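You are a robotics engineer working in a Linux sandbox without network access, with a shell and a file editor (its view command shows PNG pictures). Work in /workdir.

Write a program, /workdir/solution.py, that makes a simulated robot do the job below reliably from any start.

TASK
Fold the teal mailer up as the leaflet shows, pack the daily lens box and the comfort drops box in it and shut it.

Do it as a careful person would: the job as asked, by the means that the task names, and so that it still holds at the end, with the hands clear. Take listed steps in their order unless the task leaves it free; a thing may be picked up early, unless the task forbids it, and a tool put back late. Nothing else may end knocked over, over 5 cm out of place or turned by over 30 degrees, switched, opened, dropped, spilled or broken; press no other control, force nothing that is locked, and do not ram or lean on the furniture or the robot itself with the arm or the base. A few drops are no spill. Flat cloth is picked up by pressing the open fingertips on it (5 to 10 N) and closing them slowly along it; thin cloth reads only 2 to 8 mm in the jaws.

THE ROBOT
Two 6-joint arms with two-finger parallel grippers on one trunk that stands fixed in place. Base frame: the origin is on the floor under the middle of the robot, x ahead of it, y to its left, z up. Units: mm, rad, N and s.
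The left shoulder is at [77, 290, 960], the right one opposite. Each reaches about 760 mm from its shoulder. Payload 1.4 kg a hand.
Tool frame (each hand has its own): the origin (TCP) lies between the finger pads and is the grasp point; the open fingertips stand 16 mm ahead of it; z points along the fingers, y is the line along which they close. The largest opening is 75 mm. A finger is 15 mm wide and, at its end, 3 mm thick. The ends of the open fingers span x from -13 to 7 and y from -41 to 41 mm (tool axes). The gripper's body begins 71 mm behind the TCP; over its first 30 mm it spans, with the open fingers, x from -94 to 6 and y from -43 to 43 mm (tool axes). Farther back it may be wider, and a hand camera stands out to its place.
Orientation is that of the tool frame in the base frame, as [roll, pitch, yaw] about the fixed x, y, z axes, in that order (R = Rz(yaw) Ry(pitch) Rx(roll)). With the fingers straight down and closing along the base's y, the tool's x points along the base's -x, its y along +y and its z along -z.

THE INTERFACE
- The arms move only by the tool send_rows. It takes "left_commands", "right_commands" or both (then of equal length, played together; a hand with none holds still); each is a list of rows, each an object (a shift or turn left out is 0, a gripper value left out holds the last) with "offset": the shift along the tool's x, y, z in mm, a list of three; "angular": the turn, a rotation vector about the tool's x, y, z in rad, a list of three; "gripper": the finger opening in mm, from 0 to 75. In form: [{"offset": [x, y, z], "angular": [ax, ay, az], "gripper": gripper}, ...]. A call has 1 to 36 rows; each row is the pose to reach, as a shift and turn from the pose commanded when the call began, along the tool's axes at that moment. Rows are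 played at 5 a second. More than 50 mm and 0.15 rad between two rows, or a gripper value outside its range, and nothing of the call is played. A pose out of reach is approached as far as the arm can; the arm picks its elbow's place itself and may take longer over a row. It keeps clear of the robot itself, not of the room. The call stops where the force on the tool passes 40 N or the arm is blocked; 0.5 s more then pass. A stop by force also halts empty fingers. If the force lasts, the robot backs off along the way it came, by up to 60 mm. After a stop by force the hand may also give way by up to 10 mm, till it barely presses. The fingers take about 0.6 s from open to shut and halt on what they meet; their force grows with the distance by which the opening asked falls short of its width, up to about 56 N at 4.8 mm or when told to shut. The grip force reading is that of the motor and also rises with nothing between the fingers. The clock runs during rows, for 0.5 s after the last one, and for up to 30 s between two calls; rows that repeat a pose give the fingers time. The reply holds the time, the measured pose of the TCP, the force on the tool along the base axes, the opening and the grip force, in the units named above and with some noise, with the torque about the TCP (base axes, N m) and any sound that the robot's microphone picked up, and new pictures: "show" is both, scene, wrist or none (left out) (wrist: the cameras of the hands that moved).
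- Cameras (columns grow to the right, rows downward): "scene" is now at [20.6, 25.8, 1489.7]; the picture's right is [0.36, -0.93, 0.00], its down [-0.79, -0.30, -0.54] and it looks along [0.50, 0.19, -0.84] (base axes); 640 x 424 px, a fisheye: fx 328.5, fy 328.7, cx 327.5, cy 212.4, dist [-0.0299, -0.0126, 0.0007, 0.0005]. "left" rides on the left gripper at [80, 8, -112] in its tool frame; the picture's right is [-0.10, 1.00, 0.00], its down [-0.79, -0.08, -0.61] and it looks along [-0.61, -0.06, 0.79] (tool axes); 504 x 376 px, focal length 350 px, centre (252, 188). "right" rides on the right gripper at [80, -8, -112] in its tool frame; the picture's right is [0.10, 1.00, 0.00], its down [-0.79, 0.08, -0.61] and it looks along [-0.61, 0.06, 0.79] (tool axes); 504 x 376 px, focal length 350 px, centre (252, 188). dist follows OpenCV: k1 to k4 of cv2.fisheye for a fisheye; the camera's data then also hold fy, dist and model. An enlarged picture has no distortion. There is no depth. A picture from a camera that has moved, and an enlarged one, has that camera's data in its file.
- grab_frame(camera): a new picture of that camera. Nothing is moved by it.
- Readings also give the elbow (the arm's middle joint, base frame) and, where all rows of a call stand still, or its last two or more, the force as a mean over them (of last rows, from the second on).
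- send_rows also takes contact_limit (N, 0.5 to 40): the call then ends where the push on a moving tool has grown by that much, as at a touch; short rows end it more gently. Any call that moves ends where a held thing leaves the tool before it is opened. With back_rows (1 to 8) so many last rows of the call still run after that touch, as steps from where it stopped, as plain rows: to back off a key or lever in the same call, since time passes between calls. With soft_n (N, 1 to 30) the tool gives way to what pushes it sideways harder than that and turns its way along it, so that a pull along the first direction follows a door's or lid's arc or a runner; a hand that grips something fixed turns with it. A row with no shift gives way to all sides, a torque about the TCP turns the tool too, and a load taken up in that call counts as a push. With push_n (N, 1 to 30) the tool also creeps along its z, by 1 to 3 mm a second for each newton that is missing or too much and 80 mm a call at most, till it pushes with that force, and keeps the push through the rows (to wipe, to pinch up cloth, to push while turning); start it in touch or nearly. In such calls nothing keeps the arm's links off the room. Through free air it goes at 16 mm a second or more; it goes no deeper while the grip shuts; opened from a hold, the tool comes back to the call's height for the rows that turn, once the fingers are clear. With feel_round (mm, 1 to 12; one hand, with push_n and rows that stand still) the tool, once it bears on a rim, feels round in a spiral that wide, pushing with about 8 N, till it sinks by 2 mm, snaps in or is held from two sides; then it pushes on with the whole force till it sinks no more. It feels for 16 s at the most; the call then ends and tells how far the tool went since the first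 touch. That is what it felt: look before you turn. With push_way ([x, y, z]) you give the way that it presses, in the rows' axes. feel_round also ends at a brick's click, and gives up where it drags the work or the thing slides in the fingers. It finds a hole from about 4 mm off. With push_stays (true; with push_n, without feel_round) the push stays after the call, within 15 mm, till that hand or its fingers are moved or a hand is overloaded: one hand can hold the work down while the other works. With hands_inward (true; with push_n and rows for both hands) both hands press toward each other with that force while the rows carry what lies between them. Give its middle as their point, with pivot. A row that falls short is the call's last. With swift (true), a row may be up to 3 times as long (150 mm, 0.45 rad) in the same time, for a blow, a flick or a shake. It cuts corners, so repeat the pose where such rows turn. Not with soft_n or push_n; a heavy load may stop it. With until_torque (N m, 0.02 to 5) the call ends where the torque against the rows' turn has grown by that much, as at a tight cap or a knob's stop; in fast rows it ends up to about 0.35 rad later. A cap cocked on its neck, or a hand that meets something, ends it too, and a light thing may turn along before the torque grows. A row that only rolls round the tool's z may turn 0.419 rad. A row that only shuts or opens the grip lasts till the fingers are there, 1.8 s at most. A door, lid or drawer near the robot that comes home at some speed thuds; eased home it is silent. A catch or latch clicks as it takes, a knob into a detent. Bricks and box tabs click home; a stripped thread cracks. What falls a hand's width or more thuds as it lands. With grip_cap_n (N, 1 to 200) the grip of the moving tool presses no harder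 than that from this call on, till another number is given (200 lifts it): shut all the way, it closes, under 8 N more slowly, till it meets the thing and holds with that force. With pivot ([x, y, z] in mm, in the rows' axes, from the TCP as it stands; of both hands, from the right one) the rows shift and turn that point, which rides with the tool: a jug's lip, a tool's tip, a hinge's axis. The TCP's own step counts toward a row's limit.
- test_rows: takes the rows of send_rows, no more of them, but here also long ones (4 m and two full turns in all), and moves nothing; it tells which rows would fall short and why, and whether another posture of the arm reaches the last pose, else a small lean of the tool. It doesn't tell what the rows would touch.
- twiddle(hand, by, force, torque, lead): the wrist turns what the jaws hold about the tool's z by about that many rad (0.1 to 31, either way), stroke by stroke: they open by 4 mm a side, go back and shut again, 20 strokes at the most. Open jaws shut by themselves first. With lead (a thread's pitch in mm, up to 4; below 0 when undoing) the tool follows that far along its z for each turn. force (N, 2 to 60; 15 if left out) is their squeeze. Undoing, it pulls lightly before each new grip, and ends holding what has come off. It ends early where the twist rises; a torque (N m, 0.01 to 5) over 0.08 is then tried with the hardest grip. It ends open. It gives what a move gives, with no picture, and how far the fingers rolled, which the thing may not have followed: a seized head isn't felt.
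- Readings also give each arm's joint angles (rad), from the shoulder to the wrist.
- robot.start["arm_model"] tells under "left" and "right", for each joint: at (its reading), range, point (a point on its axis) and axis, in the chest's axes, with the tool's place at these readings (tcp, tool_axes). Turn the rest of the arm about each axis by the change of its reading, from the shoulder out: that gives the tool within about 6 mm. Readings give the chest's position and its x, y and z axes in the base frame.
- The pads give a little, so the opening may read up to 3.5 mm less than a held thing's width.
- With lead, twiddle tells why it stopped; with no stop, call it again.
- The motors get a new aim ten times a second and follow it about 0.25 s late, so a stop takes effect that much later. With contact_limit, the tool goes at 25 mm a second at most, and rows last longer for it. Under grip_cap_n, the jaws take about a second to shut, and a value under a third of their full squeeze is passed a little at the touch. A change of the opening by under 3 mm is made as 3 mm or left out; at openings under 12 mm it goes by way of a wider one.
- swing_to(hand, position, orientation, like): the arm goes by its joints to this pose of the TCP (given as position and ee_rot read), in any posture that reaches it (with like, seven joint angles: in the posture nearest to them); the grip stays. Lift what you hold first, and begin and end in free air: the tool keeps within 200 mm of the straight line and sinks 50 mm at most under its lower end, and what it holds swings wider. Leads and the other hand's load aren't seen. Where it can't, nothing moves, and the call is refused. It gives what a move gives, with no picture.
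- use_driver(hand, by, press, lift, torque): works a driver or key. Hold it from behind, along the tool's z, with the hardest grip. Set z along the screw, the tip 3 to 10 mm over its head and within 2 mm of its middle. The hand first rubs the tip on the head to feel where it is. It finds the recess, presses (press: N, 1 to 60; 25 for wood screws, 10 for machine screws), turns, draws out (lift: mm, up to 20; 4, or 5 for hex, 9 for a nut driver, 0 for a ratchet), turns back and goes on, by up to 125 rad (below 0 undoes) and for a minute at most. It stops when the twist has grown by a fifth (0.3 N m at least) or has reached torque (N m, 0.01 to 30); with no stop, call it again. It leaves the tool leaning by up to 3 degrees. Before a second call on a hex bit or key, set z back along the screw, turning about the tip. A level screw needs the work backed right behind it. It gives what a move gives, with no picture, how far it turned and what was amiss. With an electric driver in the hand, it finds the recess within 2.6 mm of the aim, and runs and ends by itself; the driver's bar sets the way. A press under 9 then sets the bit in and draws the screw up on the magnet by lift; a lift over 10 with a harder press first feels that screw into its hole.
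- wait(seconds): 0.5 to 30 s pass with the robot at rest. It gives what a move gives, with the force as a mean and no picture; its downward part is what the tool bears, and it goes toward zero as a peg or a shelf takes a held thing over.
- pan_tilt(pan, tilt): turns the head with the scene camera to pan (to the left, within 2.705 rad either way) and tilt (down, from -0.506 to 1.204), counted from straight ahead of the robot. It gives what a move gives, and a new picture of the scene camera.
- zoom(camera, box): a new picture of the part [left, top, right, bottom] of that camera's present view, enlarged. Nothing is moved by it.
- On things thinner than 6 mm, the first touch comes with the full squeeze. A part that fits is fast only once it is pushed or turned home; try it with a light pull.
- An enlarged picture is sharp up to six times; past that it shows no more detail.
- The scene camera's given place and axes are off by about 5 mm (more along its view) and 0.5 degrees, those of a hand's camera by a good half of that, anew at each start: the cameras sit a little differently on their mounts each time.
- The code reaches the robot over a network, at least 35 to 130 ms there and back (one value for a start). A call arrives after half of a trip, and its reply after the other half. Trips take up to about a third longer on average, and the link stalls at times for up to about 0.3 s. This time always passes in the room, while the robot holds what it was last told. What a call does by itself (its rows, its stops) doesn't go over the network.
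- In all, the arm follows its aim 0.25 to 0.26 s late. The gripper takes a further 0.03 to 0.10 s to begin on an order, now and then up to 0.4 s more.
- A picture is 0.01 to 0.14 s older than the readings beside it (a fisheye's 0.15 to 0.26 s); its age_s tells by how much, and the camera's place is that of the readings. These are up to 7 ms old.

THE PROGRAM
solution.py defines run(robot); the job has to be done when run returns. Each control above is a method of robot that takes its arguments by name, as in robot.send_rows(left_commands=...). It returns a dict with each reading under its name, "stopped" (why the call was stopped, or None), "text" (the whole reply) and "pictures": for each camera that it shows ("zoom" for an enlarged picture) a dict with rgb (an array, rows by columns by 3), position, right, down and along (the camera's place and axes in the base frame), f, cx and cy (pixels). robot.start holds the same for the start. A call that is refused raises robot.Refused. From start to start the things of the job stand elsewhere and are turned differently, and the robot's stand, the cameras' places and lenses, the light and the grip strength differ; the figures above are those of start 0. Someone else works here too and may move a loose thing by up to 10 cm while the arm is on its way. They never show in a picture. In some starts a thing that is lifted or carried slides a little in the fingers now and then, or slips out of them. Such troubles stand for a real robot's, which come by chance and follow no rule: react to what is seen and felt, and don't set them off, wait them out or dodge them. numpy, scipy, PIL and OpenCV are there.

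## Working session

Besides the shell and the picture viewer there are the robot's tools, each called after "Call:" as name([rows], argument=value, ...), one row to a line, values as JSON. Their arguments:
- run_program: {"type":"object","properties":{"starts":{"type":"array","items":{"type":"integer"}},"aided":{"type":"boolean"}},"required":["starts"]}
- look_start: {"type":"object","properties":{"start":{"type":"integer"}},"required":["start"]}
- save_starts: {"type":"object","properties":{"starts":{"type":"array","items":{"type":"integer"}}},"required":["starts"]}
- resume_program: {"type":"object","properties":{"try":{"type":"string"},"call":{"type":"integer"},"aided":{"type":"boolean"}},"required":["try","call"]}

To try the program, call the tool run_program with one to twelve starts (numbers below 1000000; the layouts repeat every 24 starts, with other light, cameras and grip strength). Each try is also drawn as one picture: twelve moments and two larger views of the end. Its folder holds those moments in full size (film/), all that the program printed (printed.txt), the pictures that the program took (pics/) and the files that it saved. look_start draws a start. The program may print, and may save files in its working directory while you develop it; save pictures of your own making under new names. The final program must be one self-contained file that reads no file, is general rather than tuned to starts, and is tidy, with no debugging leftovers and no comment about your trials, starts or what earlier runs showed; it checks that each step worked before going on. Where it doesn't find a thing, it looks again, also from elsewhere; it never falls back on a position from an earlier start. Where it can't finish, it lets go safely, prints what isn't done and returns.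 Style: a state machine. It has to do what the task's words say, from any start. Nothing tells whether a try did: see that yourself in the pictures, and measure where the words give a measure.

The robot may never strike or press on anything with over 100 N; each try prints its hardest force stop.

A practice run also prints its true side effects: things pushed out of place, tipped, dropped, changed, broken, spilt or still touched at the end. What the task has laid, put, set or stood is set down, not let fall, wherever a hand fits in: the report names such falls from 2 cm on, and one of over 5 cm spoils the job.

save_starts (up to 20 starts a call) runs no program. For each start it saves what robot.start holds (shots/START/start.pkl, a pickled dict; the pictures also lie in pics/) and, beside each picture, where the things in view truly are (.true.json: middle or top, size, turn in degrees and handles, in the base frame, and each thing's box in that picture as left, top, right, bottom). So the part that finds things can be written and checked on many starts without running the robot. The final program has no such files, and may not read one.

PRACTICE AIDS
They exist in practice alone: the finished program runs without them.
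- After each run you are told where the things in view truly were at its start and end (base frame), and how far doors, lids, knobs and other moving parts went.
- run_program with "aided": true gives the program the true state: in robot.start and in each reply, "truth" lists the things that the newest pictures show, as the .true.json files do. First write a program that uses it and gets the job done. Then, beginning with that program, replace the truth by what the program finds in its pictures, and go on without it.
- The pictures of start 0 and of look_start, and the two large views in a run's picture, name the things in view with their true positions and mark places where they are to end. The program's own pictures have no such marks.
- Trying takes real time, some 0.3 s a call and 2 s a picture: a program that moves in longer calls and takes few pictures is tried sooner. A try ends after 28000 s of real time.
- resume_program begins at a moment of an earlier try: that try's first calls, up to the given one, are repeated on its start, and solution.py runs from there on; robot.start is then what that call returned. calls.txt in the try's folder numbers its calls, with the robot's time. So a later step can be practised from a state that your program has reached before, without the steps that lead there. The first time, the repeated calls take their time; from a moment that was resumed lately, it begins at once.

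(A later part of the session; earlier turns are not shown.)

```bash
cd /workdir; cat src/00_head.py src/10_arm.py src/20_blank.py
```

```text
"""Folds the teal mailer, packs the lens box and the drops box in it and shuts it.

Units are mm, N and s; the angles of creases and of leaning tools are in degrees.
The mailer's own frame has its origin on the table under the middle of its base,
u toward the lid, v to the left and z up.
"""
from collections import Counter, namedtuple
from contextlib import suppress
from functools import partial
from itertools import product as combinations

import cv2
import numpy as np
from scipy.optimize import least_squares
from scipy.spatial.transform import Rotation

X, Y, Z = np.eye(3)
MIRROR = np.diag([1.0, -1.0, 1.0])
TABLE = 740.0


class Trouble(Exception):
    """A step could not be carried out as planned."""


# ---------------------------------------------------------------- geometry

def unit(v):
    return np.asarray(v, float) / np.linalg.norm(v)


def cross(a, b):
    return np.array([a[1] * b[2] - a[2] * b[1], a[2] * b[0] - a[0] * b[2], a[0] * b[1] - a[1] * b[0]])


def sind(degrees):
    return np.sin(np.radians(degrees))


def cosd(degrees):
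    return np.cos(np.radians(degrees))


def rotation(vector):
    return cv2.Rodrigues(np.asarray(vector, float))[0]


def rotation_vector(matrix):
    return Rotation.from_matrix(matrix).as_rotvec()


def turn(axis, degrees):
    return rotation(np.asarray(axis, float) * np.radians(degrees))


def pointing(fingers, closing):
    """Tool axes with the fingers along one direction, closing as nearly as can be along another."""
    z = unit(fingers)
    y = unit(closing - z * (z @ closing))
    return np.column_stack([cross(y, z), y, z])


def leaning(toward, tilt, camera):
    """Tool axes for fingers that point down, tilted toward one bearing, with the camera at another."""
    return turn([sind(toward), -cosd(toward), 0], tilt) @ turn(Z, camera) @ np.diag([1.0, -1.0, -1.0])


def steps(start, end, step):
    return np.linspace(start, end, int(np.ceil(abs(end - start) / step)) + 1)


def pairs(items):
    return zip(items, items[1:])


def between(start, end, step):
    """Tuples of numbers from start to end, none of which changes by more than a step at a time."""
    return np.linspace(start, end, int(np.abs(np.subtract(end, start)).max() / step) + 2)


class Pose(namedtuple('Pose', 'p R')):
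    """A place and its axes."""

    def at(self, *point):
        return self.p + self.R @ np.ravel(point)

    def map(self, points):
        return self.p + points @ self.R.T

    def local(self, points):
        return (points - self.p) @ self.R

    def then(self, other):
        return Pose(self.at(other.p), self.R @ other.R)

    def inverted(self):
        return Pose(-self.p @ self.R, self.R.T)

    def shifted(self, by):
        return Pose(self.p + by, self.R)

    def toward(self, other, share):
        swing = rotation_vector(self.R.T @ other.R)
        return Pose(self.p + share * (other.p - self.p), self.R @ rotation(share * swing))

    def gap(self, other):
        """Distance in mm and angle in rad to another pose."""
        return np.linalg.norm(other.p - self.p), np.linalg.norm(rotation_vector(self.R.T @ other.R))

    def mirrored(self, side):
        return self if side > 0 else Pose(MIRROR @ self.p, MIRROR @ self.R @ MIRROR)


ORIGIN = Pose(np.zeros(3), np.eye(3))


def on_table(x, y, yaw):
    return Pose(np.array([x, y, TABLE]), turn(Z, yaw))


def yaw_of(pose):
    return np.degrees(np.arctan2(pose.R[1, 0], pose.R[0, 0]))


def levelled(pose):
    return on_table(*pose.p[:2], yaw_of(pose))


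# ---------------------------------------------------------------- arms

JOINT_LOW = np.array([-2.583, -1.535, 0.3, -1.535, 0.035, -2.059])
JOINT_HIGH = np.array([3.019, 2.059, 3.054, 1.535, 3.106, 2.059])
ARM_BASE = np.array([60.0, -300.0, 960.0])
UPPER_ARM, FOREARM, FOREARM_BEND, WRIST_LINK = 264.0, 252.24, 0.2402, 74.0
WRIST_IN_TOOL = np.array([-44.0, 0.0, -166.3])
STIFFNESS = np.array([300.0, 300.0, 300.0, 14.0, 10.0, 10.0])       # N m per rad
FRICTION_LAG = np.array([1.0, 4.5, 2.5, 10.0, 11.0, 10.0]) / 1000   # rad
GEAR_SAG = np.array([0.0, -0.6, -2.0, -8.0, -5.0, 0.0]) / 1000      # rad per N m of weight borne
LINK_WEIGHTS = np.array([6.9, 11.8, 9.5, 3.9, 5.9])
TIP = np.array([1.5, 0.0, 16.0])

# Capsules round the hand (link 0), wrist (1) and forearm (2): link, two ends, radius.
CAPSULES = np.array([
    (0, -5, 0, 5, -70, 0, -58, 8), (0, -5, 28, -85, -80, 28, -85, 17), (0, -5, -28, -85, -80, -28, -85, 17),
    (0, -44, 0, -100, -44, 0, -160, 34), (0, -20, -4, -122, 85, -8, -120, 8), (0, 86, -8, -120, 88, -8, -120, 17),
    (1, 0, 0, 0, -55, 0, 0, 41), (1, -30, 0, -20, 0, 0, -74, 39), (1, 0, -15, -74, 0, 15, -74, 41),
    (2, 0, 0, 0, 0, 0, -200, 43)], float)
FINGER_BALLS = np.array([(1.5, 1, 13, 5), (-2, 2, 2, 8), (-5, 3, -12, 11), (-3, 5, -30, 11), (-24, 5, -30, 12),
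                         (-3, 8, -52, 12), (-28, 8, -52, 13), (-55, 8, -52, 13)], float)


def right_arm(q):
    """Shoulder, elbow, both wrist joints, tool pose and the joints' axes of the right arm."""
    out = np.array([np.cos(q[0]), np.sin(q[0]), 0.0])
    across = cross(Z, out)
    upper, fore, link = (out * np.sin(a) + Z * np.cos(a) for a in (q[1], q[1] + q[2] - FOREARM_BEND, q[1:4].sum()))
    points = ARM_BASE + np.cumsum([20 * out, UPPER_ARM * upper, FOREARM * fore, WRIST_LINK * link], axis=0)
    normal = cross(across, link)
    z = np.cos(q[4]) * across + np.sin(q[4]) * link
    x = np.cos(q[5]) * normal + np.sin(q[5]) * cross(z, normal)
    axes = np.column_stack([x, cross(z, x), z])
    return points, Pose(points[3] - axes @ WRIST_IN_TOOL, axes), np.array([Z, across, across, across, normal, z])


def forward(side, q):
    return right_arm(q)[1].mirrored(-side)


def inverse(side, pose):
    """Joint angles for a tool pose, or None where it is out of reach."""
    pose = pose.mirrored(-side)
    wrist = pose.at(WRIST_IN_TOOL) - ARM_BASE
    bearing = np.arctan2(wrist[1], wrist[0])
    out = np.array([np.cos(bearing), np.sin(bearing), 0.0])
    across, z = cross(Z, out), pose.R[:, 2]
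    link = unit(z - (z @ across) * across)
    normal = cross(across, link)
    joint = wrist - WRIST_LINK * link - 20 * out
    fold = (joint @ joint - UPPER_ARM ** 2 - FOREARM ** 2) / (2 * UPPER_ARM * FOREARM)
    if abs(fold) > 1:
        return None
    shoulder = np.arctan2(joint @ out, joint[2]) - np.arctan2(FOREARM * np.sqrt(1 - fold ** 2), UPPER_ARM + FOREARM * fold)
    elbow = np.arccos(fold) + FOREARM_BEND
    pitch = (np.arctan2(link @ out, link[2]) - shoulder - elbow + np.pi) % (2 * np.pi) - np.pi
    q = np.array([bearing, shoulder, elbow, pitch, np.arccos(np.clip(z @ across, -1, 1)),
                  np.arctan2(-pose.R[:, 1] @ normal, pose.R[:, 0] @ normal)])
    return q if (q > JOINT_LOW).all() and (q < JOINT_HIGH).all() else None


def joint_margin(side, pose):
    """How far the joints are from their limits in a pose."""
    q = inverse(side, pose)
    return -1.0 if q is None else min((q - JOINT_LOW).min(), (JOINT_HIGH - q).min())


def joint_torques(q, forces):
    """Torques in N m that right-arm forces [(last joint, point, force), ...] put on the joints."""
    points, _, axes = right_arm(q)
    origins = np.array([ARM_BASE, *points, points[3]])
    torques = np.zeros(6)
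    for last, point, force in forces:
        torques[:last] += (np.cross(point - origins, force) * axes).sum(1)[:last] / 1000
    return torques


def sag(q):
    """How far the links hang beyond what the motors read."""
    points, tool, _ = right_arm(q)
    places = [*points, tool.at(-40, 0, -90)]
    return -GEAR_SAG * joint_torques(q, [(min(i + 1, 5), p, -Z * w) for i, (p, w) in enumerate(zip(places, LINK_WEIGHTS))])


def arm_balls(side, q, grip):
    """Centres and radii of balls that cover fingers, hand, wrist and forearm."""
    points, tool, axes = right_arm(q)
    links = [tool]
    for a, b in ((points[2], points[3]), (points[1], points[2])):
        links.append(Pose(b, pointing(b - a, axes[1])))
    share = np.linspace(0, 1, 6)[:, None]
    centres = [links[int(c[0])].map(c[1:4] * (1 - share) + c[4:7] * share) for c in CAPSULES]
    for finger in (1, -1):
        centres.append(tool.map((FINGER_BALLS[:, :3] + Y * grip / 2) * [1, finger, 1]))
    radii = np.concatenate([np.repeat(CAPSULES[:, 7], 6), FINGER_BALLS[:, 3], FINGER_BALLS[:, 3]])
    return np.vstack(centres) * [1, -side, 1], radii


def tip_corner(axes, way, grip=0.0):
    """The corner of the fingertips that lies farthest along a direction, in tool axes."""
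    corners = np.array([(x, y * (grip / 2 + 2.5), 16.0) for x in (-4, 7) for y in (1, -1)])
    return corners[np.argmax(corners @ axes.T @ way)]


def placing(point, axes, tool_point=TIP):
    """The tool pose with these axes that has one of its points at the given place."""
    return Pose(point - axes @ np.asarray(tool_point, float), axes)


def touching(point, axes, way, grip=0.0):
    """The tool pose whose foremost fingertip corner along a direction is at the given place."""
    return placing(point, axes, tip_corner(axes, way, grip))


# ---------------------------------------------------------------- the mailer

CARD = 3.0
Panel = namedtuple('Panel', 'parent pivot axis outline')


def arc(u, v, radius, start, end):
    return [(u + radius * cosd(a), v + radius * sind(a)) for a in np.linspace(start, end, 6)]


def oblong(u0, u1, v0, v1):
    return [(u0, v0), (u1, v0), (u1, v1), (u0, v1)]


def die_cut():
    """The panels of the flat blank, parents first. A crease's angle grows as its panel folds up."""
    tuck = [(219.5, -72.5), *arc(257.5, -52.5, 20, -90, 0), *arc(257.5, 52.5, 20, 0, 90), (219.5, 72.5)]
    front = [(-54, -85), (-54, 85), (-117, 85), *arc(-117, 0, 11, 90, -90), (-117, -85)]
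    ear = np.array([(57.2, 85), (114.8, 85), (112.6, 110), (98.4, 135), (60.5, 135), (57.2, 131)])
    inner = [(-51.3, 158.4), (51.3, 158.4), (47.8, 219.3), (-47.8, 219.3)]
    wing = [(120, 76.5), (214, 76.5), (195.8, 131.1), (162.8, 131.1), (142, 116), (131, 106), (125, 97), (122, 88)]
    panels = {'base': (None, (0, 0), Z, oblong(-54, 54, -88, 88)),
              'front': ('base', (-54, 0), Y, front),
              'back': ('base', (54, 0), -Y, oblong(54, 117.5, -85, 85)),
              'lid': ('back', (117.5, 0), -Y, oblong(117.5, 219.5, -76.5, 76.5)),
              'tuck': ('lid', (219.5, 0), -Y, tuck)}
    for side in (1, -1):
        for name, parent, v, outline in (('front ear', 'front', 85, ear * [-1, 1]), ('back ear', 'back', 85, ear),
                                         ('outer', 'base', 88, oblong(-55, 55, 88, 151.4)),
                                         ('top', ('outer', side), 151.4, oblong(-51, 51, 151.4, 158.4)),
                                         ('inner', ('top', side), 158.4, inner), ('wing', 'lid', 76.5, wing)):
            panels[name, side] = (parent, (0, side * v), side * X, np.array(outline) * [1, side])
    return {name: Panel(parent, np.array([*pivot, CARD / 2]), axis, np.array(outline, float))
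            for name, (parent, pivot, axis, outline) in panels.items()}


PANELS = die_cut()


class Mailer:
    """Where the mailer is and how far each crease is folded."""

    def __init__(self, pose, angles=None):
        self.pose = pose
        self.angles = {name: 0.0 for name in PANELS if name != 'base'}
        self.angles.update(angles or {})

    def folded(self, angles):
        return Mailer(self.pose, {**self.angles, **angles})

    def nudged(self, change, creases=()):
        """The mailer shifted (mm), turned about its origin (degrees) and with some creases folded further."""
        pose = Pose(self.pose.p + change[:3], rotation(np.radians(change[3:6])) @ self.pose.R)
        return Mailer(pose, {**self.angles, **{name: self.angles[name] + by for name, by in zip(creases, change[6:])}})

    def frames(self):
        """For each panel, the pose that takes places on the flat blank to where they are now."""
        frames = {'base': self.pose}
        for name, angle in self.angles.items():
            panel = PANELS[name]
            axes = turn(panel.axis, angle)
            frames[name] = frames[panel.parent].then(Pose(panel.pivot - axes @ panel.pivot, axes))
        return frames

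    def corners(self):
        return np.vstack([frame.map(np.insert(PANELS[name].outline, 2, 0, axis=1)) for name, frame in self.frames().items()])

    def blocks(self):
        """The panels as blocks: the pose of the middle and the half sizes."""
        blocks = []
        for name, frame in self.frames().items():
            low, high = PANELS[name].outline.min(0), PANELS[name].outline.max(0)
            blocks.append((Pose(frame.at(*(low + high) / 2, CARD / 2), frame.R), [*(high - low) / 2, CARD / 2]))
        return blocks
```

```bash
cd /workdir; cat src/30_rig.py
```

```text
# ---------------------------------------------------------------- moving the hands

ROW_SHIFT, ROW_TURN, ROWS_A_CALL = 45.0, 0.14, 36
PARKED = placing(np.array([270.0, 460.0, 935.0]), leaning(0, 0, 200))
TRUNK = [(ORIGIN.shifted([40, 0, 830]), [121, 405, 30]), *((ORIGIN.shifted([60, y, 890]), [55, 65, 30]) for y in (300, -300))]

NO_PUSH = np.zeros(3)

# A place on a hand's way: the tool's true pose, the opening, and the force that the fingertips are to exert there.
Way = namedtuple('Way', 'pose grip push', defaults=(None, NO_PUSH))


class Hand:
    """One arm: what it reads, what it was told, and how far both are from where it truly is."""

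    def __init__(self, name, side):
        self.name, self.side = name, side
        self.offsets = np.zeros(6)      # true joint angles less the readings, without the sag
        self.mount = None               # the pose of the hand's camera in the tool's frame
        self.trim = np.zeros(6)         # what has to be added to the joints' aims where the hand is now
        self.slack = np.zeros(6)        # the way, -1 to 1, in which each joint's friction was last taken up
        self.reading = self.command = self.aim = self.grip = self.width = self.force = None

    def read(self, reply):
        self.reading = Pose(np.array(reply[self.name + '_position'], float),
                            Rotation.from_euler('xyz', reply[self.name + '_ee_rot']).as_matrix())
        self.width = reply[self.name + '_width']
        self.force = np.array(reply[self.name + '_contact_force'], float)

    def joints(self, pose):
        q = inverse(self.side, pose)
        if q is None:
            raise Trouble(f'a pose is out of the {self.name} arm\'s reach')
        return q

    def torques(self, q, push):
        """What the joints bear while the fingertips exert a force."""
        return joint_torques(q, [(6, right_arm(q)[1].at(TIP), push * [1, -self.side, 1])])

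    def pose(self):
        """Where the tool truly is."""
        q = self.joints(self.reading)
        flex = 0 if self.aim is None else GEAR_SAG * self.torques(q, self.aim.push)
        return forward(self.side, q + self.offsets + sag(q) + flex)

    def gripping(self):
        return self.width > self.grip + 1

    def lag(self):
        """From where the fingertips are to where they should be."""
        return self.aim.pose.at(TIP) - self.pose().at(TIP)

    def compliance(self):
        """The fingertips' give in mm per N."""
        q = self.joints(self.aim.pose)
        levers = np.array([self.torques(q, way) for way in (X, Y, Z)])
        return 1000 * levers * (1 / STIFFNESS - GEAR_SAG) @ levers.T

    def wanted(self, way):
        """The joint aims that would hold the tool at this place on its way, but for friction."""
        q = self.joints(way.pose)
        return q - self.offsets - sag(q) + self.torques(q, way.push) * (1 / STIFFNESS - GEAR_SAG)

    def order(self, way):
        """The pose to command so that the tool truly comes to this place on its way."""
        wanted = self.wanted(way)
        self.slack = np.clip(self.slack + (wanted - self.wanted(self.aim)) / FRICTION_LAG, -1, 1)
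        self.aim = way
        return forward(self.side, wanted + self.trim + self.slack * FRICTION_LAG)

    def forget(self):
        """Take the hand's aim to be where it is, as after a stop."""
        self.aim = None
        self.command, self.aim, self.trim, self.slack = self.reading, Way(self.pose()), np.zeros(6), np.zeros(6)


def given_pose(data):
    """The pose of a camera as its data tell it."""
    axes = Rotation.from_matrix(np.column_stack([data['right'], data['down'], data['along']])).as_matrix()
    return Pose(np.array(data['position'], float), axes)


def rows_between(a, b, pace):
    distance, angle = a.gap(b)
    return max(1, int(np.ceil(max(distance / pace, angle / ROW_TURN))))


class Rig:
    """Moves the hands in true coordinates."""

    def __init__(self, robot):
        self.robot = robot
        self.left, self.right = Hand('left', 1), Hand('right', -1)
        self.hands = {1: self.left, -1: self.right}
        self.clicks = 0
        self.take(robot.start)
        for hand in self.hands.values():
            hand.forget()
            hand.grip = hand.width
            hand.mount = hand.reading.inverted().then(given_pose(robot.start['pictures'][hand.name]))

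    def take(self, reply):
        self.reply = reply
        self.clicks += sum(line.count('click') for line in reply['text'].splitlines() if line.startswith('heard'))
        for hand in self.hands.values():
            hand.read(reply)
        return reply

    def play(self, rows, **options):
        """Sends rows {hand: [(commanded pose, opening), ...]}. Returns False if they were stopped."""
        for first in range(0, len(next(iter(rows.values()))), ROWS_A_CALL):
            call = {}
            for hand, poses in rows.items():
                call[hand.name + '_commands'] = [
                    {'offset': hand.command.local(pose.p).tolist(), 'gripper': float(grip),
                     'angular': rotation_vector(hand.command.R.T @ pose.R).tolist()}
                    for pose, grip in poses[first:first + ROWS_A_CALL]]
            verdict = self.robot.test_rows(**call)['text']
            if 'fall short' in verdict:
                for hand in rows:
                    hand.aim = Way(hand.pose())
                raise Trouble('a move would fall short: ' + verdict[:300])
            reply = self.take(self.robot.send_rows(**call, **options))
            for hand, poses in rows.items():
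                hand.command, hand.grip = poses[first:first + ROWS_A_CALL][-1]
            if reply['stopped']:
                for hand in self.hands.values():
                    hand.forget()
                return False
        return True

    def follow(self, paths, pace=ROW_SHIFT, hold=0, **options):
        """Takes hands along {hand: [Way, ...]} in step, at most pace mm a row, then holds for some rows."""
        for hand, path in paths.items():
            for way in path:
                hand.joints(way.pose)
        rows = {hand: [(hand.command, hand.grip)] for hand in paths}
        for i in range(max(map(len, paths.values()))):
            ways = {hand: path[min(i, len(path) - 1)] for hand, path in paths.items()}
            starts = {hand: hand.aim for hand in paths}
            count = max(rows_between(starts[hand].pose, way.pose, pace) for hand, way in ways.items())
            for share in np.arange(1, count + 1) / count:
                orders = {hand: hand.order(blend(starts[hand], way, share)) for hand, way in ways.items()}
                parts = max(rows_between(rows[hand][-1][0], order, ROW_SHIFT + 4) for hand, order in orders.items())
                for hand, order in orders.items():
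                    last, grip = rows[hand][-1]
                    grip = grip if ways[hand].grip is None else ways[hand].grip
                    rows[hand] += [(last.toward(order, (k + 1) / parts), grip) for k in range(parts)]
        return self.play({hand: poses[1:] + poses[-1:] * hold for hand, poses in rows.items()}, **options)

    def go(self, paths, **options):
        """As follow, but carries on where card only slid between the fingers; any other stop is trouble."""
        resting = {hand: [hand.aim] for hand in self.hands.values()}
        for _ in range(6):
            if self.follow(paths, **options):
                return
            if 'left the tool' not in self.reply['stopped']:
                break
            paths = {**resting, **{hand: remainder(path, hand.aim.pose) for hand, path in paths.items()}}
        raise Trouble('a move was stopped: ' + self.reply['stopped'])

    def move(self, hand, pose, grip=None, push=NO_PUSH, **options):
        self.go({hand: [Way(pose, grip, push)]}, **options)

    def strive(self, hand, path, limit, stride=2, helper=None):
        """Takes a hand along a path against a load, pushing the harder the more it lags, up to a limit in N.

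        The other hand does the same along the helper path, if there is one.
        """
        paths = {hand: path} if helper is None else {hand: path, self.hands[-hand.side]: helper}
        extras = {hand: np.zeros(3) for hand in paths}
        for first in range(0, len(path) + 2 * stride, stride):
            if first >= len(path) and all(np.linalg.norm(hand.lag()) < 1.5 for hand in paths):
                break
            legs = {hand: ways[min(first, len(path) - 1):first + stride] for hand, ways in paths.items()}
            self.go({hand: [way._replace(push=capped(way.push + extras[hand], limit)) for way in ways]
                     for hand, ways in legs.items()})
            extras = {hand: hand.aim.push - ways[-1].push + 0.7 * np.linalg.solve(hand.compliance() + 0.8 * np.eye(3), hand.lag())
                      for hand, ways in legs.items()}

    def ease(self, hand, path, **options):
        """Takes a hand along a path while its push fades away."""
        shares = np.clip(np.linspace(1, -0.4, len(path)), 0, 1)
        self.go({hand: [way._replace(push=hand.aim.push * share) for way, share in zip(path, shares)]}, **options)

    def set_grip(self, hand, grip, newtons=200):
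        self.go({hand: [hand.aim._replace(grip=grip)]}, hold=2, grip_cap_n=newtons)

    def settle(self, *hands, tolerance=0.8):
        """Takes out what the soft joints leave between the aim of free hands and their readings."""
        for _ in range(3):
            off = [hand for hand in hands if np.linalg.norm(hand.lag()) > tolerance]
            if not off:
                return
            for hand in off:
                error = hand.joints(hand.aim.pose) - hand.joints(hand.pose())
                slack = np.clip(hand.slack + 2 * error / FRICTION_LAG * (error * hand.slack < 0), -1, 1)
                hand.trim, hand.slack = np.clip(hand.trim + 0.8 * error, -0.03, 0.03), slack
            self.go({hand: [hand.aim] for hand in off}, hold=1)

    def anchor(self, hand):
        """Commands the present aim of a free hand outright, so that the rows that follow start from a known pose."""
        hand.trim = np.zeros(6)
        order = hand.order(hand.aim)
        self.take(self.robot.swing_to(
            hand=hand.name, position=order.p.tolist(), orientation=Rotation.from_matrix(order.R).as_euler('xyz').tolist(),
            like=np.insert(hand.joints(order), 2, 0.0).tolist()))
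        hand.command = order

    def wait(self, seconds):
        self.take(self.robot.wait(seconds=seconds))

    def can_reach(self, hand, pose):
        if joint_margin(hand.side, pose) < 0.06:
            return False
        centres, radii = arm_balls(hand.side, hand.joints(pose), hand.grip)
        return (distances(stacked(TRUNK), centres) - radii).min() > 10

    def clearance(self, hand, blocks):
        """A function that gives the room round the arm at given joint angles."""
        other = self.hands[-hand.side]
        other_centres, other_radii = arm_balls(other.side, other.joints(other.aim.pose), other.grip)
        blocks = stacked(blocks + TRUNK)

        def room(q, grip):
            centres, radii = arm_balls(hand.side, q, grip)
            apart = np.linalg.norm(centres[:, None] - other_centres, axis=2) - other_radii
            return (np.minimum.reduce([distances(blocks, centres), apart.min(1), centres[:, 2] - TABLE]) - radii).min()
        return room

    def travel(self, hand, pose, blocks, grip=None):
        """Takes a hand to a pose by its joints, on a way that keeps clear of the blocks and the other arm."""
        grip = hand.grip if grip is None else grip
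        route = plan_route(hand.side, hand.joints(hand.aim.pose), hand.joints(pose),
                           lambda q, room=self.clearance(hand, blocks): room(q, grip))
        if abs(grip - hand.grip) > 1 and grip < hand.grip:
            self.set_grip(hand, grip)
        hand.trim = np.zeros(6)
        self.go({hand: [Way(forward(hand.side, q), grip) for q in route]})


def stacked(blocks):
    """The middles, axes and half sizes of blocks, as arrays."""
    return [np.array(column) for column in zip(*((*pose, half) for pose, half in blocks))]


def distances(blocks, points):
    """How far each point is from the nearest of some stacked blocks."""
    middles, axes, halves = blocks
    return np.linalg.norm(np.maximum(np.abs((points - middles[:, None]) @ axes) - halves[:, None], 0), axis=2).min(0)


def capped(vector, limit):
    return vector * limit / max(np.linalg.norm(vector), limit)


def remainder(path, pose):
    """What is left of a path from its nearest place to a pose."""
    return path[np.argmin([np.dot(pose.gap(way.pose), [1, 100]) for way in path]):]


def blend(a, b, share):
    return Way(a.pose.toward(b.pose, share), b.grip, a.push + share * (b.push - a.push))


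def joint_steps(side, a, b, shift, angle):
    """Joint angles from a (left out) to b, so close that the tool moves by no more than shift and angle between them."""
    poses = [forward(side, a + (b - a) * share) for share in np.linspace(0, 1, 5)]
    steps = np.max([p.gap(q) for p, q in zip(poses, poses[1:])], axis=0) / [shift, angle]
    count = max(1, int(np.ceil(4 * steps.max())))
    return [a + (b - a) * (k + 1) / count for k in range(count)]


def plan_route(side, start, goal, room, margin=22.0):
    """Joint angles from start to goal, straight or by way of one or two postures, that leave room round the arm."""
    ends = [(forward(side, q), min(room(q), margin) - 2) for q in (start, goal)]

    def free(a, b):
        steps = joint_steps(side, a, b, 12, 0.07)
        for q in steps[len(steps) // 2::-4] + steps[::-1]:
            pose = forward(side, q)
            needed = min(near + 0.15 * np.dot(pose.gap(end), [1, 100]) for end, near in ends)
            if room(q) < min(margin, needed):
                return False
        return True

    def vias():
        yield []
        random = np.random.default_rng(0)
        for spread in np.repeat(np.linspace(0.3, 1.6, 14), 30):
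            posts = []
            for share in ([random.uniform(0.1, 0.9)] if random.random() < 0.5 else [0.1, 0.9]):
                pose = forward(side, start + share * (goal - start))
                shift = (random.normal(size=3) * 60 + [0, 40 * side, 70]) * spread
                posts.append(inverse(side, Pose(pose.p + shift, rotation(random.normal(size=3) * 0.2 * spread) @ pose.R)))
            if all(q is not None and (q > JOINT_LOW + 0.08).all() and (q < JOINT_HIGH - 0.08).all() and room(q) > margin
                   for q in posts):
                yield posts

    for posts in vias():
        legs = list(zip([start, *posts], [*posts, goal]))
        if all(free(a, b) for a, b in legs):
            return [q for a, b in legs for q in joint_steps(side, a, b, ROW_SHIFT - 6, ROW_TURN - 0.025)]
    raise Trouble('no free way for the arm')
```

```bash
cd /workdir; cat src/60_job.py
```

```text
# ---------------------------------------------------------------- the job

FRONT_RIM = 117.0   # from the middle of the base to the rim of the flat front wall
BENCH_X = 385.0     # how far ahead of the robot the mailer is best worked on
BENCH_SHIFT = 50.0  # and how far to either side it may be
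DRAG_GAIN = 1.12    # dragged card lags behind the fingertips
LID_REACH = 80.0    # how far from its crease the lid is pushed

EAR_FOLDED = 68.0   # from this angle on, the rising side wall takes an ear along
LATCHED = {'outer': 89.6, 'top': 81.0, 'inner': 98.3, 'front ear': 90.0, 'back ear': 90.0}

# How far a fit may shift (mm) and turn (degrees) the mailer.
ON_TABLE, TIPPED = (10, 10, 0.5, 0.7, 0.7, 5), (10, 10, 5, 1, 4, 5)

# How the left hand leans (toward, tilt, camera) while it pushes an ear to 0, 40, 80, 115 and 150 degrees.
EAR_LEANS = {'back': ([-89, -88, -55, -42, -34], [57, 58, 62, 62, 60], [153, 161, 182, 184, 178]),
             'front': ([-76, -76, -88, -92, -94], [50, 50, 48, 48, 47], [72, 64, 72, 87, 95])}
# The same for a wing, from -30 degrees on.
WING_LEANS = ([-91, -75, -62, -43, -22, -17], [68, 72, 71, 66, 62, 62], [162, 160, 160, 160, 160, 160])
# The angles of lid and tuck, and how far from its crease the tuck is pushed, on the lid's way down.
LID_WAY = [(10, 68, 25), (26, 66, 28), (34, 68, 37), (38, 92, 37), (43, 112, 37), (58, 114, 36), (67, 106, 30)]
# The tool in a product's frame: off its middle, so that the gripper's body stays over it.
GRASP = placing(np.array([-17.0, 0, 4]), leaning(0, 0, 180))


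def back_way(angle):
    """Along the back wall from its crease, and square to its inner face, in the mailer's frame."""
    return X * cosd(angle) + Z * sind(angle), Z * cosd(angle) - X * sind(angle)


def front_way(angle):
    """Along the front wall from its crease, and square to its inner face, in the mailer's frame."""
    return Z * sind(angle) - X * cosd(angle), Z * cosd(angle) + X * sind(angle)


def outer_face(name, angles, u, v):
    """Where a place on a panel's outer face is in the mailer's frame at these angles, and which way is inward there."""
    frame = Mailer(ORIGIN, angles).frames()[name]
    return frame.at(u, v, 0), frame.R[:, 2]


def across_lid(tilt, lean=42):
    """Tool axes for the left hand closing across the lid's hinge, tilted toward the back and leaning inward."""
    return pointing([sind(tilt) * cosd(lean), -sind(lean), -cosd(tilt) * cosd(lean)], np.array([cosd(tilt), 0, sind(tilt)]))


class Job:
    """The steps of the job, and what is known of the things on the table."""

    def __init__(self, robot):
        self.rig = Rig(robot)
        self.eyes = Eyes(self.rig)
        self.hands = self.rig.hands
        self.mailer = None
        self.edge = self.bench = None   # the table's edge in front of the work, and where the mailer is best worked on
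        self.clutter = []
        self.free = []                  # the creases that have been folded and are not held by anything
        self.former = {}                # the angles that the creases last worked on had before
        self.latched = []               # the sides whose walls are held by their tabs
        self.lying = {}                 # the poses of the products on the table
        self.packed = []
        self.carried = None             # the hand that holds a product, and the way back to where it was

    # ------------------------------------------------------------ looking

    def expect(self, angles):
        """Notes where some creases will come to rest if the work on them goes well."""
        self.former.update({name: self.mailer.angles[name] for name in angles if name not in self.former})
        self.free += [name for name in angles if name not in self.free]
        self.mailer = self.mailer.folded(angles)

    def lock(self, angles):
        """Notes that some creases are held at these angles."""
        self.mailer = self.mailer.folded(angles)
        self.free = [name for name in self.free if name not in angles]
        self.former = {name: angle for name, angle in self.former.items() if name not in angles}

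    def sightings(self, leeway):
        """Fits of the mailer, first where and as it should be, then as it was before, then anywhere on the table."""
        guesses = [self.mailer]
        if self.former:
            guesses += [self.mailer.folded({name: angle + share * (self.mailer.angles[name] - angle)
                                            for name, angle in self.former.items()}) for share in (0, 0.5)]
        spans = {}
        for name in sorted(self.free, key=list(PANELS).index):
            angles = [guess.angles[name] for guess in guesses]
            spans[name] = (min(angles) - 21, max(angles) + 21)
        picture = self.eyes.from_head(np.vstack([guess.corners() for guess in guesses]), 35)
        for guess in guesses:
            yield fit(guess, picture, spans, leeway)
        overview = self.eyes.overview()
        for guess in guesses:
            guess = locate(guess, overview, 160, steps(-60, 60, 5))
            yield fit(guess, self.eyes.from_head(guess.corners(), 35), spans, leeway)

    def sight(self, leeway=ON_TABLE):
        best, best_share = None, 0.0
        for seen, share in self.sightings(leeway):
            if share > best_share:
                best, best_share = seen, share
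            if share > 0.72:
                break
        if best_share < 0.55:
            raise Trouble('the mailer cannot be made out')
        return best

    def look(self, leeway=ON_TABLE):
        seen = self.sight(leeway)
        self.mailer, self.former = Mailer(levelled(seen.pose), seen.angles), {}

    def confirm(self):
        """Makes sure, just before a hand touches it, that the mailer is still where it was."""
        seen = self.sight()
        distance, angle = levelled(seen.pose).gap(self.mailer.pose)
        if distance > 6 or angle > 0.05:
            self.mailer = Mailer(levelled(seen.pose), self.mailer.angles)
            raise Trouble('the mailer has been moved')

    def find(self, product):
        """Looks for a product on the table: from the head where it last lay and all over, then from the hands."""
        def pictures():
            if product in self.lying:
                yield self.eyes.from_head(self.lying[product].p, 130)
            yield self.eyes.overview()
            for side in self.hands:
                yield self.eyes.from_head([(250, 100 * side, TABLE), (600, 600 * side, TABLE)], 20)
            for hand in self.hands.values():
                yield self.eyes.from_hand(hand)
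            for hand, y in combinations(self.hands.values(), (400, 120)):
                self.travel(hand, placing(np.array([350, y, TABLE + 190]), leaning(0, 15, 180)).mirrored(hand.side))
                yield self.eyes.from_hand(hand)

        for picture in pictures():
            pose = find_product(product, picture)
            if pose is not None:
                self.lying[product] = pose
                return pose
        raise Trouble(f'the {product.name} is not to be seen')

    def take_stock(self):
        """With the hands out of the way, finds the mailer and the products that are yet to be packed."""
        self.park()
        self.look()
        for product in PRODUCTS[len(self.packed):]:
            if product is PRODUCTS[len(self.packed)] and len(self.latched) == 2 and self.lies_inside(product):
                self.packed.append(product)
                self.lying.pop(product, None)
                return
            self.find(product)

    def survey(self):
        """Finds the blank, calibrates hands and cameras on it, and finds the table's edge and what lies about."""
        rig, eyes = self.rig, self.eyes
        self.mailer, self.clutter = None, [(on_table(550, 0, 0), [300, 700, 60])]
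        for hand in self.hands.values():
            rig.anchor(hand)
        self.park()
        self.mailer = locate(Mailer(on_table(450, 0, 0)), eyes.overview(), 200, steps(-90, 90, 5))
        seen = self.sight((20, 20, 8, 0.7, 0.7, 10))
        eyes.level(seen.pose)
        self.mailer, bearings = Mailer(levelled(seen.pose)), []
        behind_blank = (on_table(self.mailer.corners()[:, 0].max() + 60, 0, 0), [50, 700, 300])
        self.clutter.append(behind_blank)
        for hand in self.hands.values():
            for pose in calibration_views(hand.side, self.mailer.pose):
                self.travel(hand, pose, 0)
                rig.go({hand: [hand.aim]}, hold=1)
                bearings.append(eyes.bearing(hand, self.mailer.pose))
            self.park(hand)
            self.confirm()
        eyes.calibrate([bearing for bearing in bearings if bearing])
        for hand in self.hands.values():
            hand.forget()
            rig.anchor(hand)
        self.look()
        self.clutter = [*find_clutter(eyes.overview()), behind_blank]
        edge = find_edge(eyes.from_head([(220, -260, TABLE), (340, 260, TABLE)], 20))
        if edge is None:
            raise Trouble('the table\'s edge is not to be seen')
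        self.edge = edge.shifted(edge.R[:, 1] * (np.clip(self.mailer.pose.p[1], -BENCH_SHIFT, BENCH_SHIFT) - edge.p[1]))
        self.bench = on_table(max(BENCH_X, self.edge.p[0] + 85), self.edge.p[1], 0)

    # ------------------------------------------------------------ moves that many steps share

    def placed(self, pose, side=1):
        """A pose given in the mailer's frame for its left half, taken to that side in the room."""
        return self.mailer.pose.then(pose.mirrored(side))

    def on_side(self, way, side):
        return Way(self.placed(way.pose, side), way.grip, self.way(way.push * [1, side, 1]))

    def way(self, *direction):
        return self.mailer.pose.R @ np.ravel(direction)

    def roomier_side(self, poses):
        """The side whose hand is freer, of its joints' limits and of the clutter, in the poses that a function gives for it."""
        def freedom(side, pose):
            if joint_margin(side, pose) < 0:
                return -100
            centres, radii = arm_balls(side, inverse(side, pose), 75)
            return min(150 * joint_margin(side, pose), (distances(stacked(self.clutter), centres) - radii).min() + 25)
        return max(self.hands, key=lambda side: min(freedom(side, pose) for pose in poses(side)))

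    def travel(self, hand, pose, grip=None):
        products = [(pose.shifted(Z * product.size[2] / 2), np.divide(product.size, 2)) for product, pose in self.lying.items()]
        self.rig.travel(hand, pose, self.clutter + products + (self.mailer.blocks() if self.mailer else []), grip)

    def park(self, *hands):
        for hand in hands or self.hands.values():
            if hand.aim.pose.gap(PARKED.mirrored(hand.side))[0] > 10:
                self.travel(hand, PARKED.mirrored(hand.side))
                self.rig.anchor(hand)

    def hover(self, hand, pose, grip, height=22):
        """Brings a hand straight over a pose."""
        self.travel(hand, pose.shifted(Z * height), grip)

    def press(self, poses, newtons):
        """Sets hovering hands {hand: pose} down and presses."""
        self.rig.go({hand: [Way(pose.shifted(Z * 5))] for hand, pose in poses.items()}, pace=12)
        self.rig.settle(*poses, tolerance=1.5)
        self.rig.go({hand: [Way(pose), Way(pose, push=-Z * newtons / 2), Way(pose, push=-Z * newtons)]
                     for hand, pose in poses.items()}, pace=4, hold=1)

    def lift(self, *hands, by=Z * 22):
        self.rig.go({hand: [Way(hand.aim.pose), Way(hand.aim.pose.shifted(by))] for hand in hands}, pace=15)

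    def hold_down(self, hand, pose, grip, newtons):
        self.hover(hand, pose, grip)
        self.confirm()
        self.press({hand: pose}, newtons)

    def back_off(self):
        """Puts down what is carried, lets go, and draws both hands straight back from wherever they are."""
        rig = self.rig
        for hand in self.hands.values():
            hand.aim = Way(hand.pose())
        if self.carried:
            (hand, way_back), self.carried = self.carried, None
            rig.follow({hand: [Way(pose) for pose in way_back]}, pace=15)
        for hand in sorted(self.hands.values(), key=Hand.gripping):
            pose = hand.pose()
            if pose.gap(PARKED.mirrored(hand.side))[0] < 30:
                continue
            rig.follow({hand: [Way(pose)]})
            if hand.gripping():
                rig.set_grip(hand, min(hand.width + 16, 75))
            retreats = [pose.shifted(by) for by in (20 * Z - 70 * pose.R[:, 2], 70 * Z, 35 * Z - 35 * pose.R[:, 2])]
            for retreat in retreats:
                if rig.can_reach(hand, retreat):
                    rig.follow({hand: [Way(retreat)]}, pace=12)
                    break

    # ------------------------------------------------------------ placing the blank

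    def drag(self, goal):
        """Slides the blank toward a pose with a fingertip on each side wall."""
        spots = {hand: placing(np.array([0, 120, CARD]), leaning(0, 0, 180)) for hand in self.hands.values()}
        poses = {hand: self.placed(spot, hand.side) for hand, spot in spots.items()}
        for hand, pose in poses.items():
            self.hover(hand, pose, 0)
        self.confirm()
        self.press(poses, 8)
        stages = [self.mailer.pose.toward(goal, share) for share in np.linspace(0, DRAG_GAIN, 5)[1:]]
        pull = 3 * unit(goal.p - self.mailer.pose.p) - Z * 8
        self.mailer = Mailer(goal, self.mailer.angles)
        self.rig.go({hand: [Way(stage.then(spot.mirrored(hand.side)), push=pull) for stage in stages]
                     for hand, spot in spots.items()}, pace=8, hold=1)
        self.lift(*spots)

    def bring_to_edge(self, least, most):
        """Drags the blank until its flat front wall stands out over the table's edge by so many mm."""
        goal = self.edge.shifted(self.edge.R[:, 0] * (FRONT_RIM - (least + most) / 2))
        for _ in range(5):
            off, skew = goal.local(self.mailer.pose.p), goal.gap(self.mailer.pose)[1]
            if abs(off[0]) < (most - least) / 2 and abs(off[1]) < 15 and skew < 0.03:
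                return
            self.drag(goal)
            self.look()
        raise Trouble('the blank would not come to the table\'s edge')

    def bring_to_bench(self):
        """Slides the mailer by its front wall to where both hands reach all round it."""
        hand = self.hands[1 if self.mailer.pose.p[1] > 0 else -1]
        self.pinch_front(hand)
        self.mailer = Mailer(self.bench, self.mailer.angles)
        self.bear_down(hand)
        self.let_go_front(hand)

    # ------------------------------------------------------------ back wall

    def under_lid(self, side, angle):
        """The hand of that side with its lower finger under the lid, which lies in line with the back wall."""
        along, inward = back_way(angle)
        axes, grip = pointing([0.18, -1, -0.3], -inward), np.interp(angle, [45, 105], [75, 30])
        return self.on_side(Way(placing([54, 54, CARD / 2] + 120 * along - inward * CARD / 2, axes, (7, grip / 2, 16)), grip), side)

    def raise_back_wall(self):
        """Tips the blank over the table's edge to get a finger under the lid, then swings lid and back wall up."""
        self.bring_to_edge(25.5, 31)
        side = self.roomier_side(lambda side: [self.under_lid(side, 7).pose.shifted(self.way(-18, 100 * side, 6))])
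        rig, worker, helper = self.rig, self.hands[side], self.hands[-side]
        tipper = self.placed(touching(np.array([-109, 25, CARD]), leaning(-130, 15, 90), -Z), -side)
        under = self.under_lid(side, 7).pose
        outside = under.shifted(self.way(-18, 100 * side, 6))
        self.park(worker)
        self.hover(helper, tipper, 0)
        self.hover(worker, outside, 75, 30)
        self.confirm()
        rig.move(helper, tipper.shifted(Z * 4), pace=10)
        rig.settle(helper)
        rig.move(helper, tipper.shifted(-Z * 4), push=-Z * 3, pace=2, hold=1)
        self.note('tipped')
        rig.go({worker: [Way(outside), Way(under)]}, pace=20)
        self.lift(helper, by=Z * 28)
        self.look(TIPPED)
        hold = self.placed(touching(np.array([-12, 8, CARD]), leaning(-30, 33, 72), -Z), -side)
        self.hover(helper, hold, 0)
        self.press({helper: hold}, 15)
        self.expect({'back': 48})
        rig.go({worker: [self.under_lid(side, angle) for angle in steps(7, 105, 5)]}, hold=3)
        self.note('rolled')
        rig.go({worker: [self.under_lid(side, angle) for angle in steps(105, 36, 5)]})
        rig.move(worker, worker.aim.pose.shifted(self.way(-18, 110 * side, 25)))
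        self.lift(helper, by=self.way(-15, 0, 20))

    def behind_lid(self, side, angle):
        """The hand of that side with its fingertips against the outer face of the lid."""
        along, inward = back_way(angle)
        spot = [54, 55, CARD / 2] + np.interp(angle, [45, 100], [115, 145]) * along - inward * CARD / 2
        return self.placed(touching(spot, leaning(-88, 62, -178), inward), side)

    def crease_back_wall(self):
        """Folds the back wall far over, so that it springs back to about upright."""
        start = self.mailer.angles['back'] - 18
        side = self.roomier_side(lambda side: [self.behind_lid(side, start).shifted(self.way(0, 100 * side, 0))])
        rig, worker, holder = self.rig, self.hands[side], self.hands[-side]
        self.hold_down(holder, self.placed(placing(np.array([0, 185, CARD]), leaning(-100, 29, -100)), -side), 75, 16)
        self.travel(worker, self.behind_lid(side, start).shifted(self.way(0, 100 * side, 0)), 0)
        rig.move(worker, self.behind_lid(side, start), pace=25)
        rig.go({worker: [Way(self.behind_lid(side, angle)) for angle in steps(start, 147, 5)]})
        self.note('over')
        self.expect({'back': 81})
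        rig.wait(12)
        rig.go({worker: [Way(self.behind_lid(side, angle)) for angle in steps(147, 68, 5)]})
        rig.move(worker, worker.aim.pose.shifted(self.way(10, 100 * side, 30)))
        self.lift(holder)

    # ------------------------------------------------------------ front wall

    def outside_front(self, side, angle, push=0.0):
        """The hand of that side astride the front wall, its near finger against the wall's outer face."""
        tilt, lean, grip, depth = (np.interp(angle, [30, 60, 90, 120, 145], row) for row in (
            [30, 28, 20, 15, 10], [25, 30, 34, 36, 36], [75, 75, 50, 30, 30], [18, 18, 14, 10, 9]))
        tilt = min(tilt, np.interp(self.mailer.pose.p[0], [335, 365], [19, 30]) + angle / 10)
        along, inward = front_way(angle)
        down = X * sind(tilt) - Z * cosd(tilt)
        axes = pointing(down * cosd(lean) - Y * sind(lean), cross(down, Y))
        rim = [-54, 22, CARD / 2] + 62 * along - inward * CARD / 2
        tip = rim + depth * (down if angle < 90 - tilt else -along)
        return self.on_side(Way(placing(tip, axes, (7, -grip / 2, 16)), grip, inward * push), side)

    def crease_front_wall(self):
        """Hooks the overhanging front wall and folds it far over, so that it springs back to about upright."""
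        first = max(self.mailer.angles['front'] - 8, 0)
        if first < 20:
            self.bring_to_edge(*(np.interp(self.edge.p[0], [240, 275], overhangs) for overhangs in ([12, 20], [18, 36])))
        side = 1 if self.mailer.pose.p[1] > 0 else -1
        rig, worker, holder = self.rig, self.hands[side], self.hands[-side]
        self.park(worker)
        self.hold_down(holder, self.placed(touching(np.array([17, 36, CARD]), leaning(-110, 39, 75), -Z), -side), 0, 25)
        hooked = self.outside_front(side, first).pose
        beside = hooked.shifted(self.way(-12, 0, 2))
        self.hover(worker, beside, 75, 35)
        rig.go({worker: [Way(beside), Way(hooked)]}, pace=8)
        self.note('hooked')
        self.expect({'front': 90})
        rig.go({holder: [holder.aim._replace(push=self.way(-3, 0, -25))],
                worker: [self.outside_front(side, angle, min(angle / 6, 4)) for angle in steps(first, max(first, 50), 5)]})
        rig.strive(worker, [self.outside_front(side, angle, 5) for angle in steps(max(first, 55), 140, 5)], 13)
        rig.strive(worker, [self.outside_front(side, angle)._replace(push=self.way(2, 0, -9)) for angle in steps(143, 150, 3)], 18)
        self.note('over')
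        rig.wait(8)
        rig.ease(worker, [self.outside_front(side, angle) for angle in steps(150, 140, 4)])
        rig.go({worker: [self.outside_front(side, angle) for angle in steps(135, 75, 5)]})
        self.lift(worker, by=self.way(-10, 10 * side, 45))
        self.lift(holder, by=self.way(0, -25 * side, 25))

    # ------------------------------------------------------------ ears

    def behind_ear(self, wall, side, angle, push=0.0):
        """The hand of that side with its fingertips against the outer face of an ear, low down."""
        axes = leaning(*(np.interp(angle, [0, 40, 80, 115, 150], row) for row in EAR_LEANS[wall]))
        end = 1 if wall == 'back' else -1
        spot, inward = outer_face((wall + ' ear', 1), {(wall + ' ear', 1): max(angle, 0), wall: 82 if end > 0 else 87}, 69.5 * end + 1.5, 119)
        spot = spot + min(angle, 0) * np.array([-0.75 * end, 0, 0]) - Y * np.interp(angle, [-25, 0], [10, 0])
        return self.on_side(Way(touching(spot, axes, inward), 0, inward * push), side)

    def astride_front(self, side, angle):
        """The hand of that side with the front wall between its fingers."""
        frame = Mailer(ORIGIN, {'front': angle}).frames()['front']
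        return self.placed(frame.then(placing(np.array([-80, 42, CARD / 2]), pointing([cosd(32), -sind(32), 0], Z))), side)

    def pinch_front(self, hand):
        astride = self.astride_front(hand.side, min(self.mailer.angles['front'], 88))
        self.travel(hand, astride.shifted(Z * 58), 36)
        self.confirm()
        self.rig.move(hand, astride.shifted(Z * 2), pace=15)
        self.rig.settle(hand)
        self.rig.set_grip(hand, 0)
        self.note('pinched')

    def bear_down(self, hand):
        """Sets the pinched mailer down with its front wall upright, and presses it on the table."""
        upright = self.astride_front(hand.side, 87)
        self.rig.go({hand: [Way(upright.shifted(Z * 3)), *(Way(upright, push=-Z * newtons) for newtons in (0, 10, 20))]}, pace=12)

    def hold_front(self, hand):
        self.pinch_front(hand)
        self.bear_down(hand)
        self.look()

    def let_go_front(self, hand):
        self.rig.go({hand: [Way(hand.aim.pose)]})
        self.rig.set_grip(hand, 30)
        self.lift(hand, by=Z * 58)

    def crease_ears(self, side):
        """Folds both ears of a side far in, so that they spring back to about square."""
        rig, worker, holder = self.rig, self.hands[side], self.hands[-side]
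        self.hold_front(holder)
        for wall in ('back', 'front'):
            if self.mailer.angles[wall + ' ear', side] > EAR_FOLDED:
                continue
            first = min(self.mailer.angles[wall + ' ear', side], 0) - 25
            start = self.behind_ear(wall, side, first).pose
            self.travel(worker, start.shifted(self.way(0, 25 * side, 12)), 0)
            rig.move(worker, start, pace=15)
            self.expect({(wall + ' ear', side): 85})
            rig.go({worker: [self.behind_ear(wall, side, angle, np.clip(angle / 10, 0, 1.5)) for angle in steps(first, 20, 8)]})
            rig.strive(worker, [self.behind_ear(wall, side, angle, 2) for angle in steps(28, 152, 8)], 7, stride=3)
            self.note('over')
            rig.wait(6)
            rig.ease(worker, [self.behind_ear(wall, side, angle) for angle in steps(150, 60, 8)])
            self.lift(worker, by=self.way(-8, 25 * side, 25))
        self.let_go_front(holder)

    # ------------------------------------------------------------ side walls

    def astride_side(self, side, u, z, lean=43):
        """The hand of that side with the ears or the whole wall of that side between its fingers."""
        return self.placed(placing(np.array([u, 85, z]), pointing([sind(lean), 0, -cosd(lean)], Y), (7, 0, 16)), side)

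    def clamp_ears(self, hand):
        """Takes both ears of a side in one grip and draws them down on the base, which sets both walls upright."""
        rig, side = self.rig, hand.side
        swing = 0.45 * max(92 - self.mailer.angles['back'], 0)
        self.travel(hand, self.astride_side(side, -5, 80), 40)
        rig.move(hand, self.astride_side(side, 8 + swing, 26), pace=15)
        rig.settle(hand)
        rig.set_grip(hand, 0, newtons=12)
        low = self.astride_side(side, 8, CARD)
        rig.go({hand: [Way(low.shifted(Z * 4), push=-Z * 4), Way(low, push=-Z * 9), Way(low, push=-Z * 14)]}, pace=6, hold=1)
        rig.set_grip(hand, 0)

    def let_go_ears(self, hand):
        self.rig.go({hand: [Way(hand.aim.pose.shifted(Z * 2))]})
        self.rig.set_grip(hand, 24)
        self.lift(hand, by=self.way(-20, 0, 75))

    def rolling_side(self, side, fold, push=0.0):
        """The hand of that side on a side wall whose three creases are folded by so many degrees in all."""
        inward_lean, forward_lean, u = (np.interp(fold, [20, 50, 90, 120, 200, 250], row) for row in (
            [58, 52, 22, 0, 0, 0], [0, 0, 20, 35, 35, 43], [-30, -30, -22, -14, -12, 12]))
        axes = pointing([np.tan(np.radians(forward_lean)), -np.tan(np.radians(inward_lean)), -1], Y)
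        over = max(fold - 90, 0)
        top = min(0.8 * over, 88)
        angles = {('outer', 1): min(fold, 90), ('top', 1): top, ('inner', 1): over - top}
        ramp = 103 - inward_lean
        if fold < ramp:
            rim, inward = outer_face(('inner', 1), angles, u, 218)
            spot = rim - 22 * (Y * cosd(ramp) + Z * sind(ramp))
        else:
            spot, inward = outer_face(('inner', 1), angles, u, np.interp(fold, [50, 100, 150, 195, 245], [196, 196, 180, 180, 203]))
        grip = np.interp(fold, [115, 165], [0, 44]) if fold < 180 else np.interp(fold, [180, 225, 270], [106, 96, 93]) - spot[1]
        tip = (np.interp(fold, [90, 150], [1.5, 7]), -grip / 2 - np.interp(fold, [150, 210], [2.5, 0]), 16)
        return self.on_side(Way(placing(spot, axes, tip), grip, inward * push), side)

    def get_under_side(self, side, first):
        """Lifts the pinched mailer to get a fingertip under the flat side wall, and sets it down again."""
        rig, worker, holder = self.rig, self.hands[side], self.hands[-side]
        under = self.rolling_side(side, 20).pose
        outside = under.shifted(self.way(0, 40 * side, 8))
        self.hover(worker, outside, 0)
        raised = self.astride_front(-side, 72).shifted(Z * 85) if first else holder.aim.pose.shifted(Z * 50)
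        rig.go({holder: [Way(holder.aim.pose), Way(raised)]}, pace=15)
        rig.go({worker: [Way(outside), Way(under)]}, pace=12)
        self.note('under')
        self.bear_down(holder)

    def seat_tabs(self, hand):
        """Squeezes a rolled wall until its tabs are over their slots, then leans the gripper's body on its top."""
        rig, side = self.rig, hand.side
        for z in (14, 12, 10):
            rig.move(hand, self.astride_side(side, 16, z), 30, pace=4)
            rig.set_grip(hand, 0)
            rig.wait(1)
            self.note('shut')
            if hand.width < 11:
                break
        rig.clicks = 0
        rig.set_grip(hand, 0, newtons=10)
        rig.go({hand: [Way(self.astride_side(side, 18, 17, 47)), Way(self.astride_side(side, 21, 21, 52))]}, pace=2, hold=1)
        for z in steps(20, 8, 1.2):
            if rig.clicks >= 2 or hand.force[2] > 31:
                break
            rig.move(hand, self.astride_side(side, 21, z, 52), push=-Z * 8, hold=2)
        self.note('pressed')
        rig.move(hand, self.astride_side(side, 21, 20, 52))
        rig.set_grip(hand, 30)
        return rig.clicks >= 2

    def roll_side_wall(self, side):
        """Raises a side wall, rolls its inner half over the ears and squeezes its tabs into their slots."""
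        rig, worker, holder, first = self.rig, self.hands[side], self.hands[-side], not self.latched
        self.pinch_front(holder)
        self.get_under_side(side, first)
        self.look()
        self.expect({('outer', side): 50, ('top', side): 45, ('inner', side): 45})
        rig.strive(worker, [self.rolling_side(side, fold, 2) for fold in steps(20, 90, 5)], 6, stride=4)
        self.note('90')
        rig.strive(worker, [self.rolling_side(side, fold, 5) for fold in steps(96, 180, 7)], 14)
        self.note('180')
        if first:
            self.mailer, self.former = self.mailer.folded({('outer', side): 92, ('top', side): 60, ('inner', side): 30}), {}
            self.let_go_front(holder)
            self.look()
            self.clamp_ears(holder)
            self.look()
        rig.strive(worker, [self.rolling_side(side, fold)._replace(push=-Z * 6) for fold in steps(187, 215, 7)], 14)
        self.note('215')
        rig.ease(worker, [self.rolling_side(side, fold) for fold in steps(222, 250, 7)])
        self.note('250')
        if self.seat_tabs(worker):
            self.latched.append(side)
            self.lock({(name, side): angle for name, angle in LATCHED.items()})
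        else:
            self.expect({('outer', side): 50, ('top', side): 45, ('inner', side): 45})
        self.lift(worker, by=self.way(-45, 0, 65))
        (self.let_go_ears if first else self.let_go_front)(holder)
        if len(self.latched) == 2:
            self.lock({'front': 90, 'back': 91})
```

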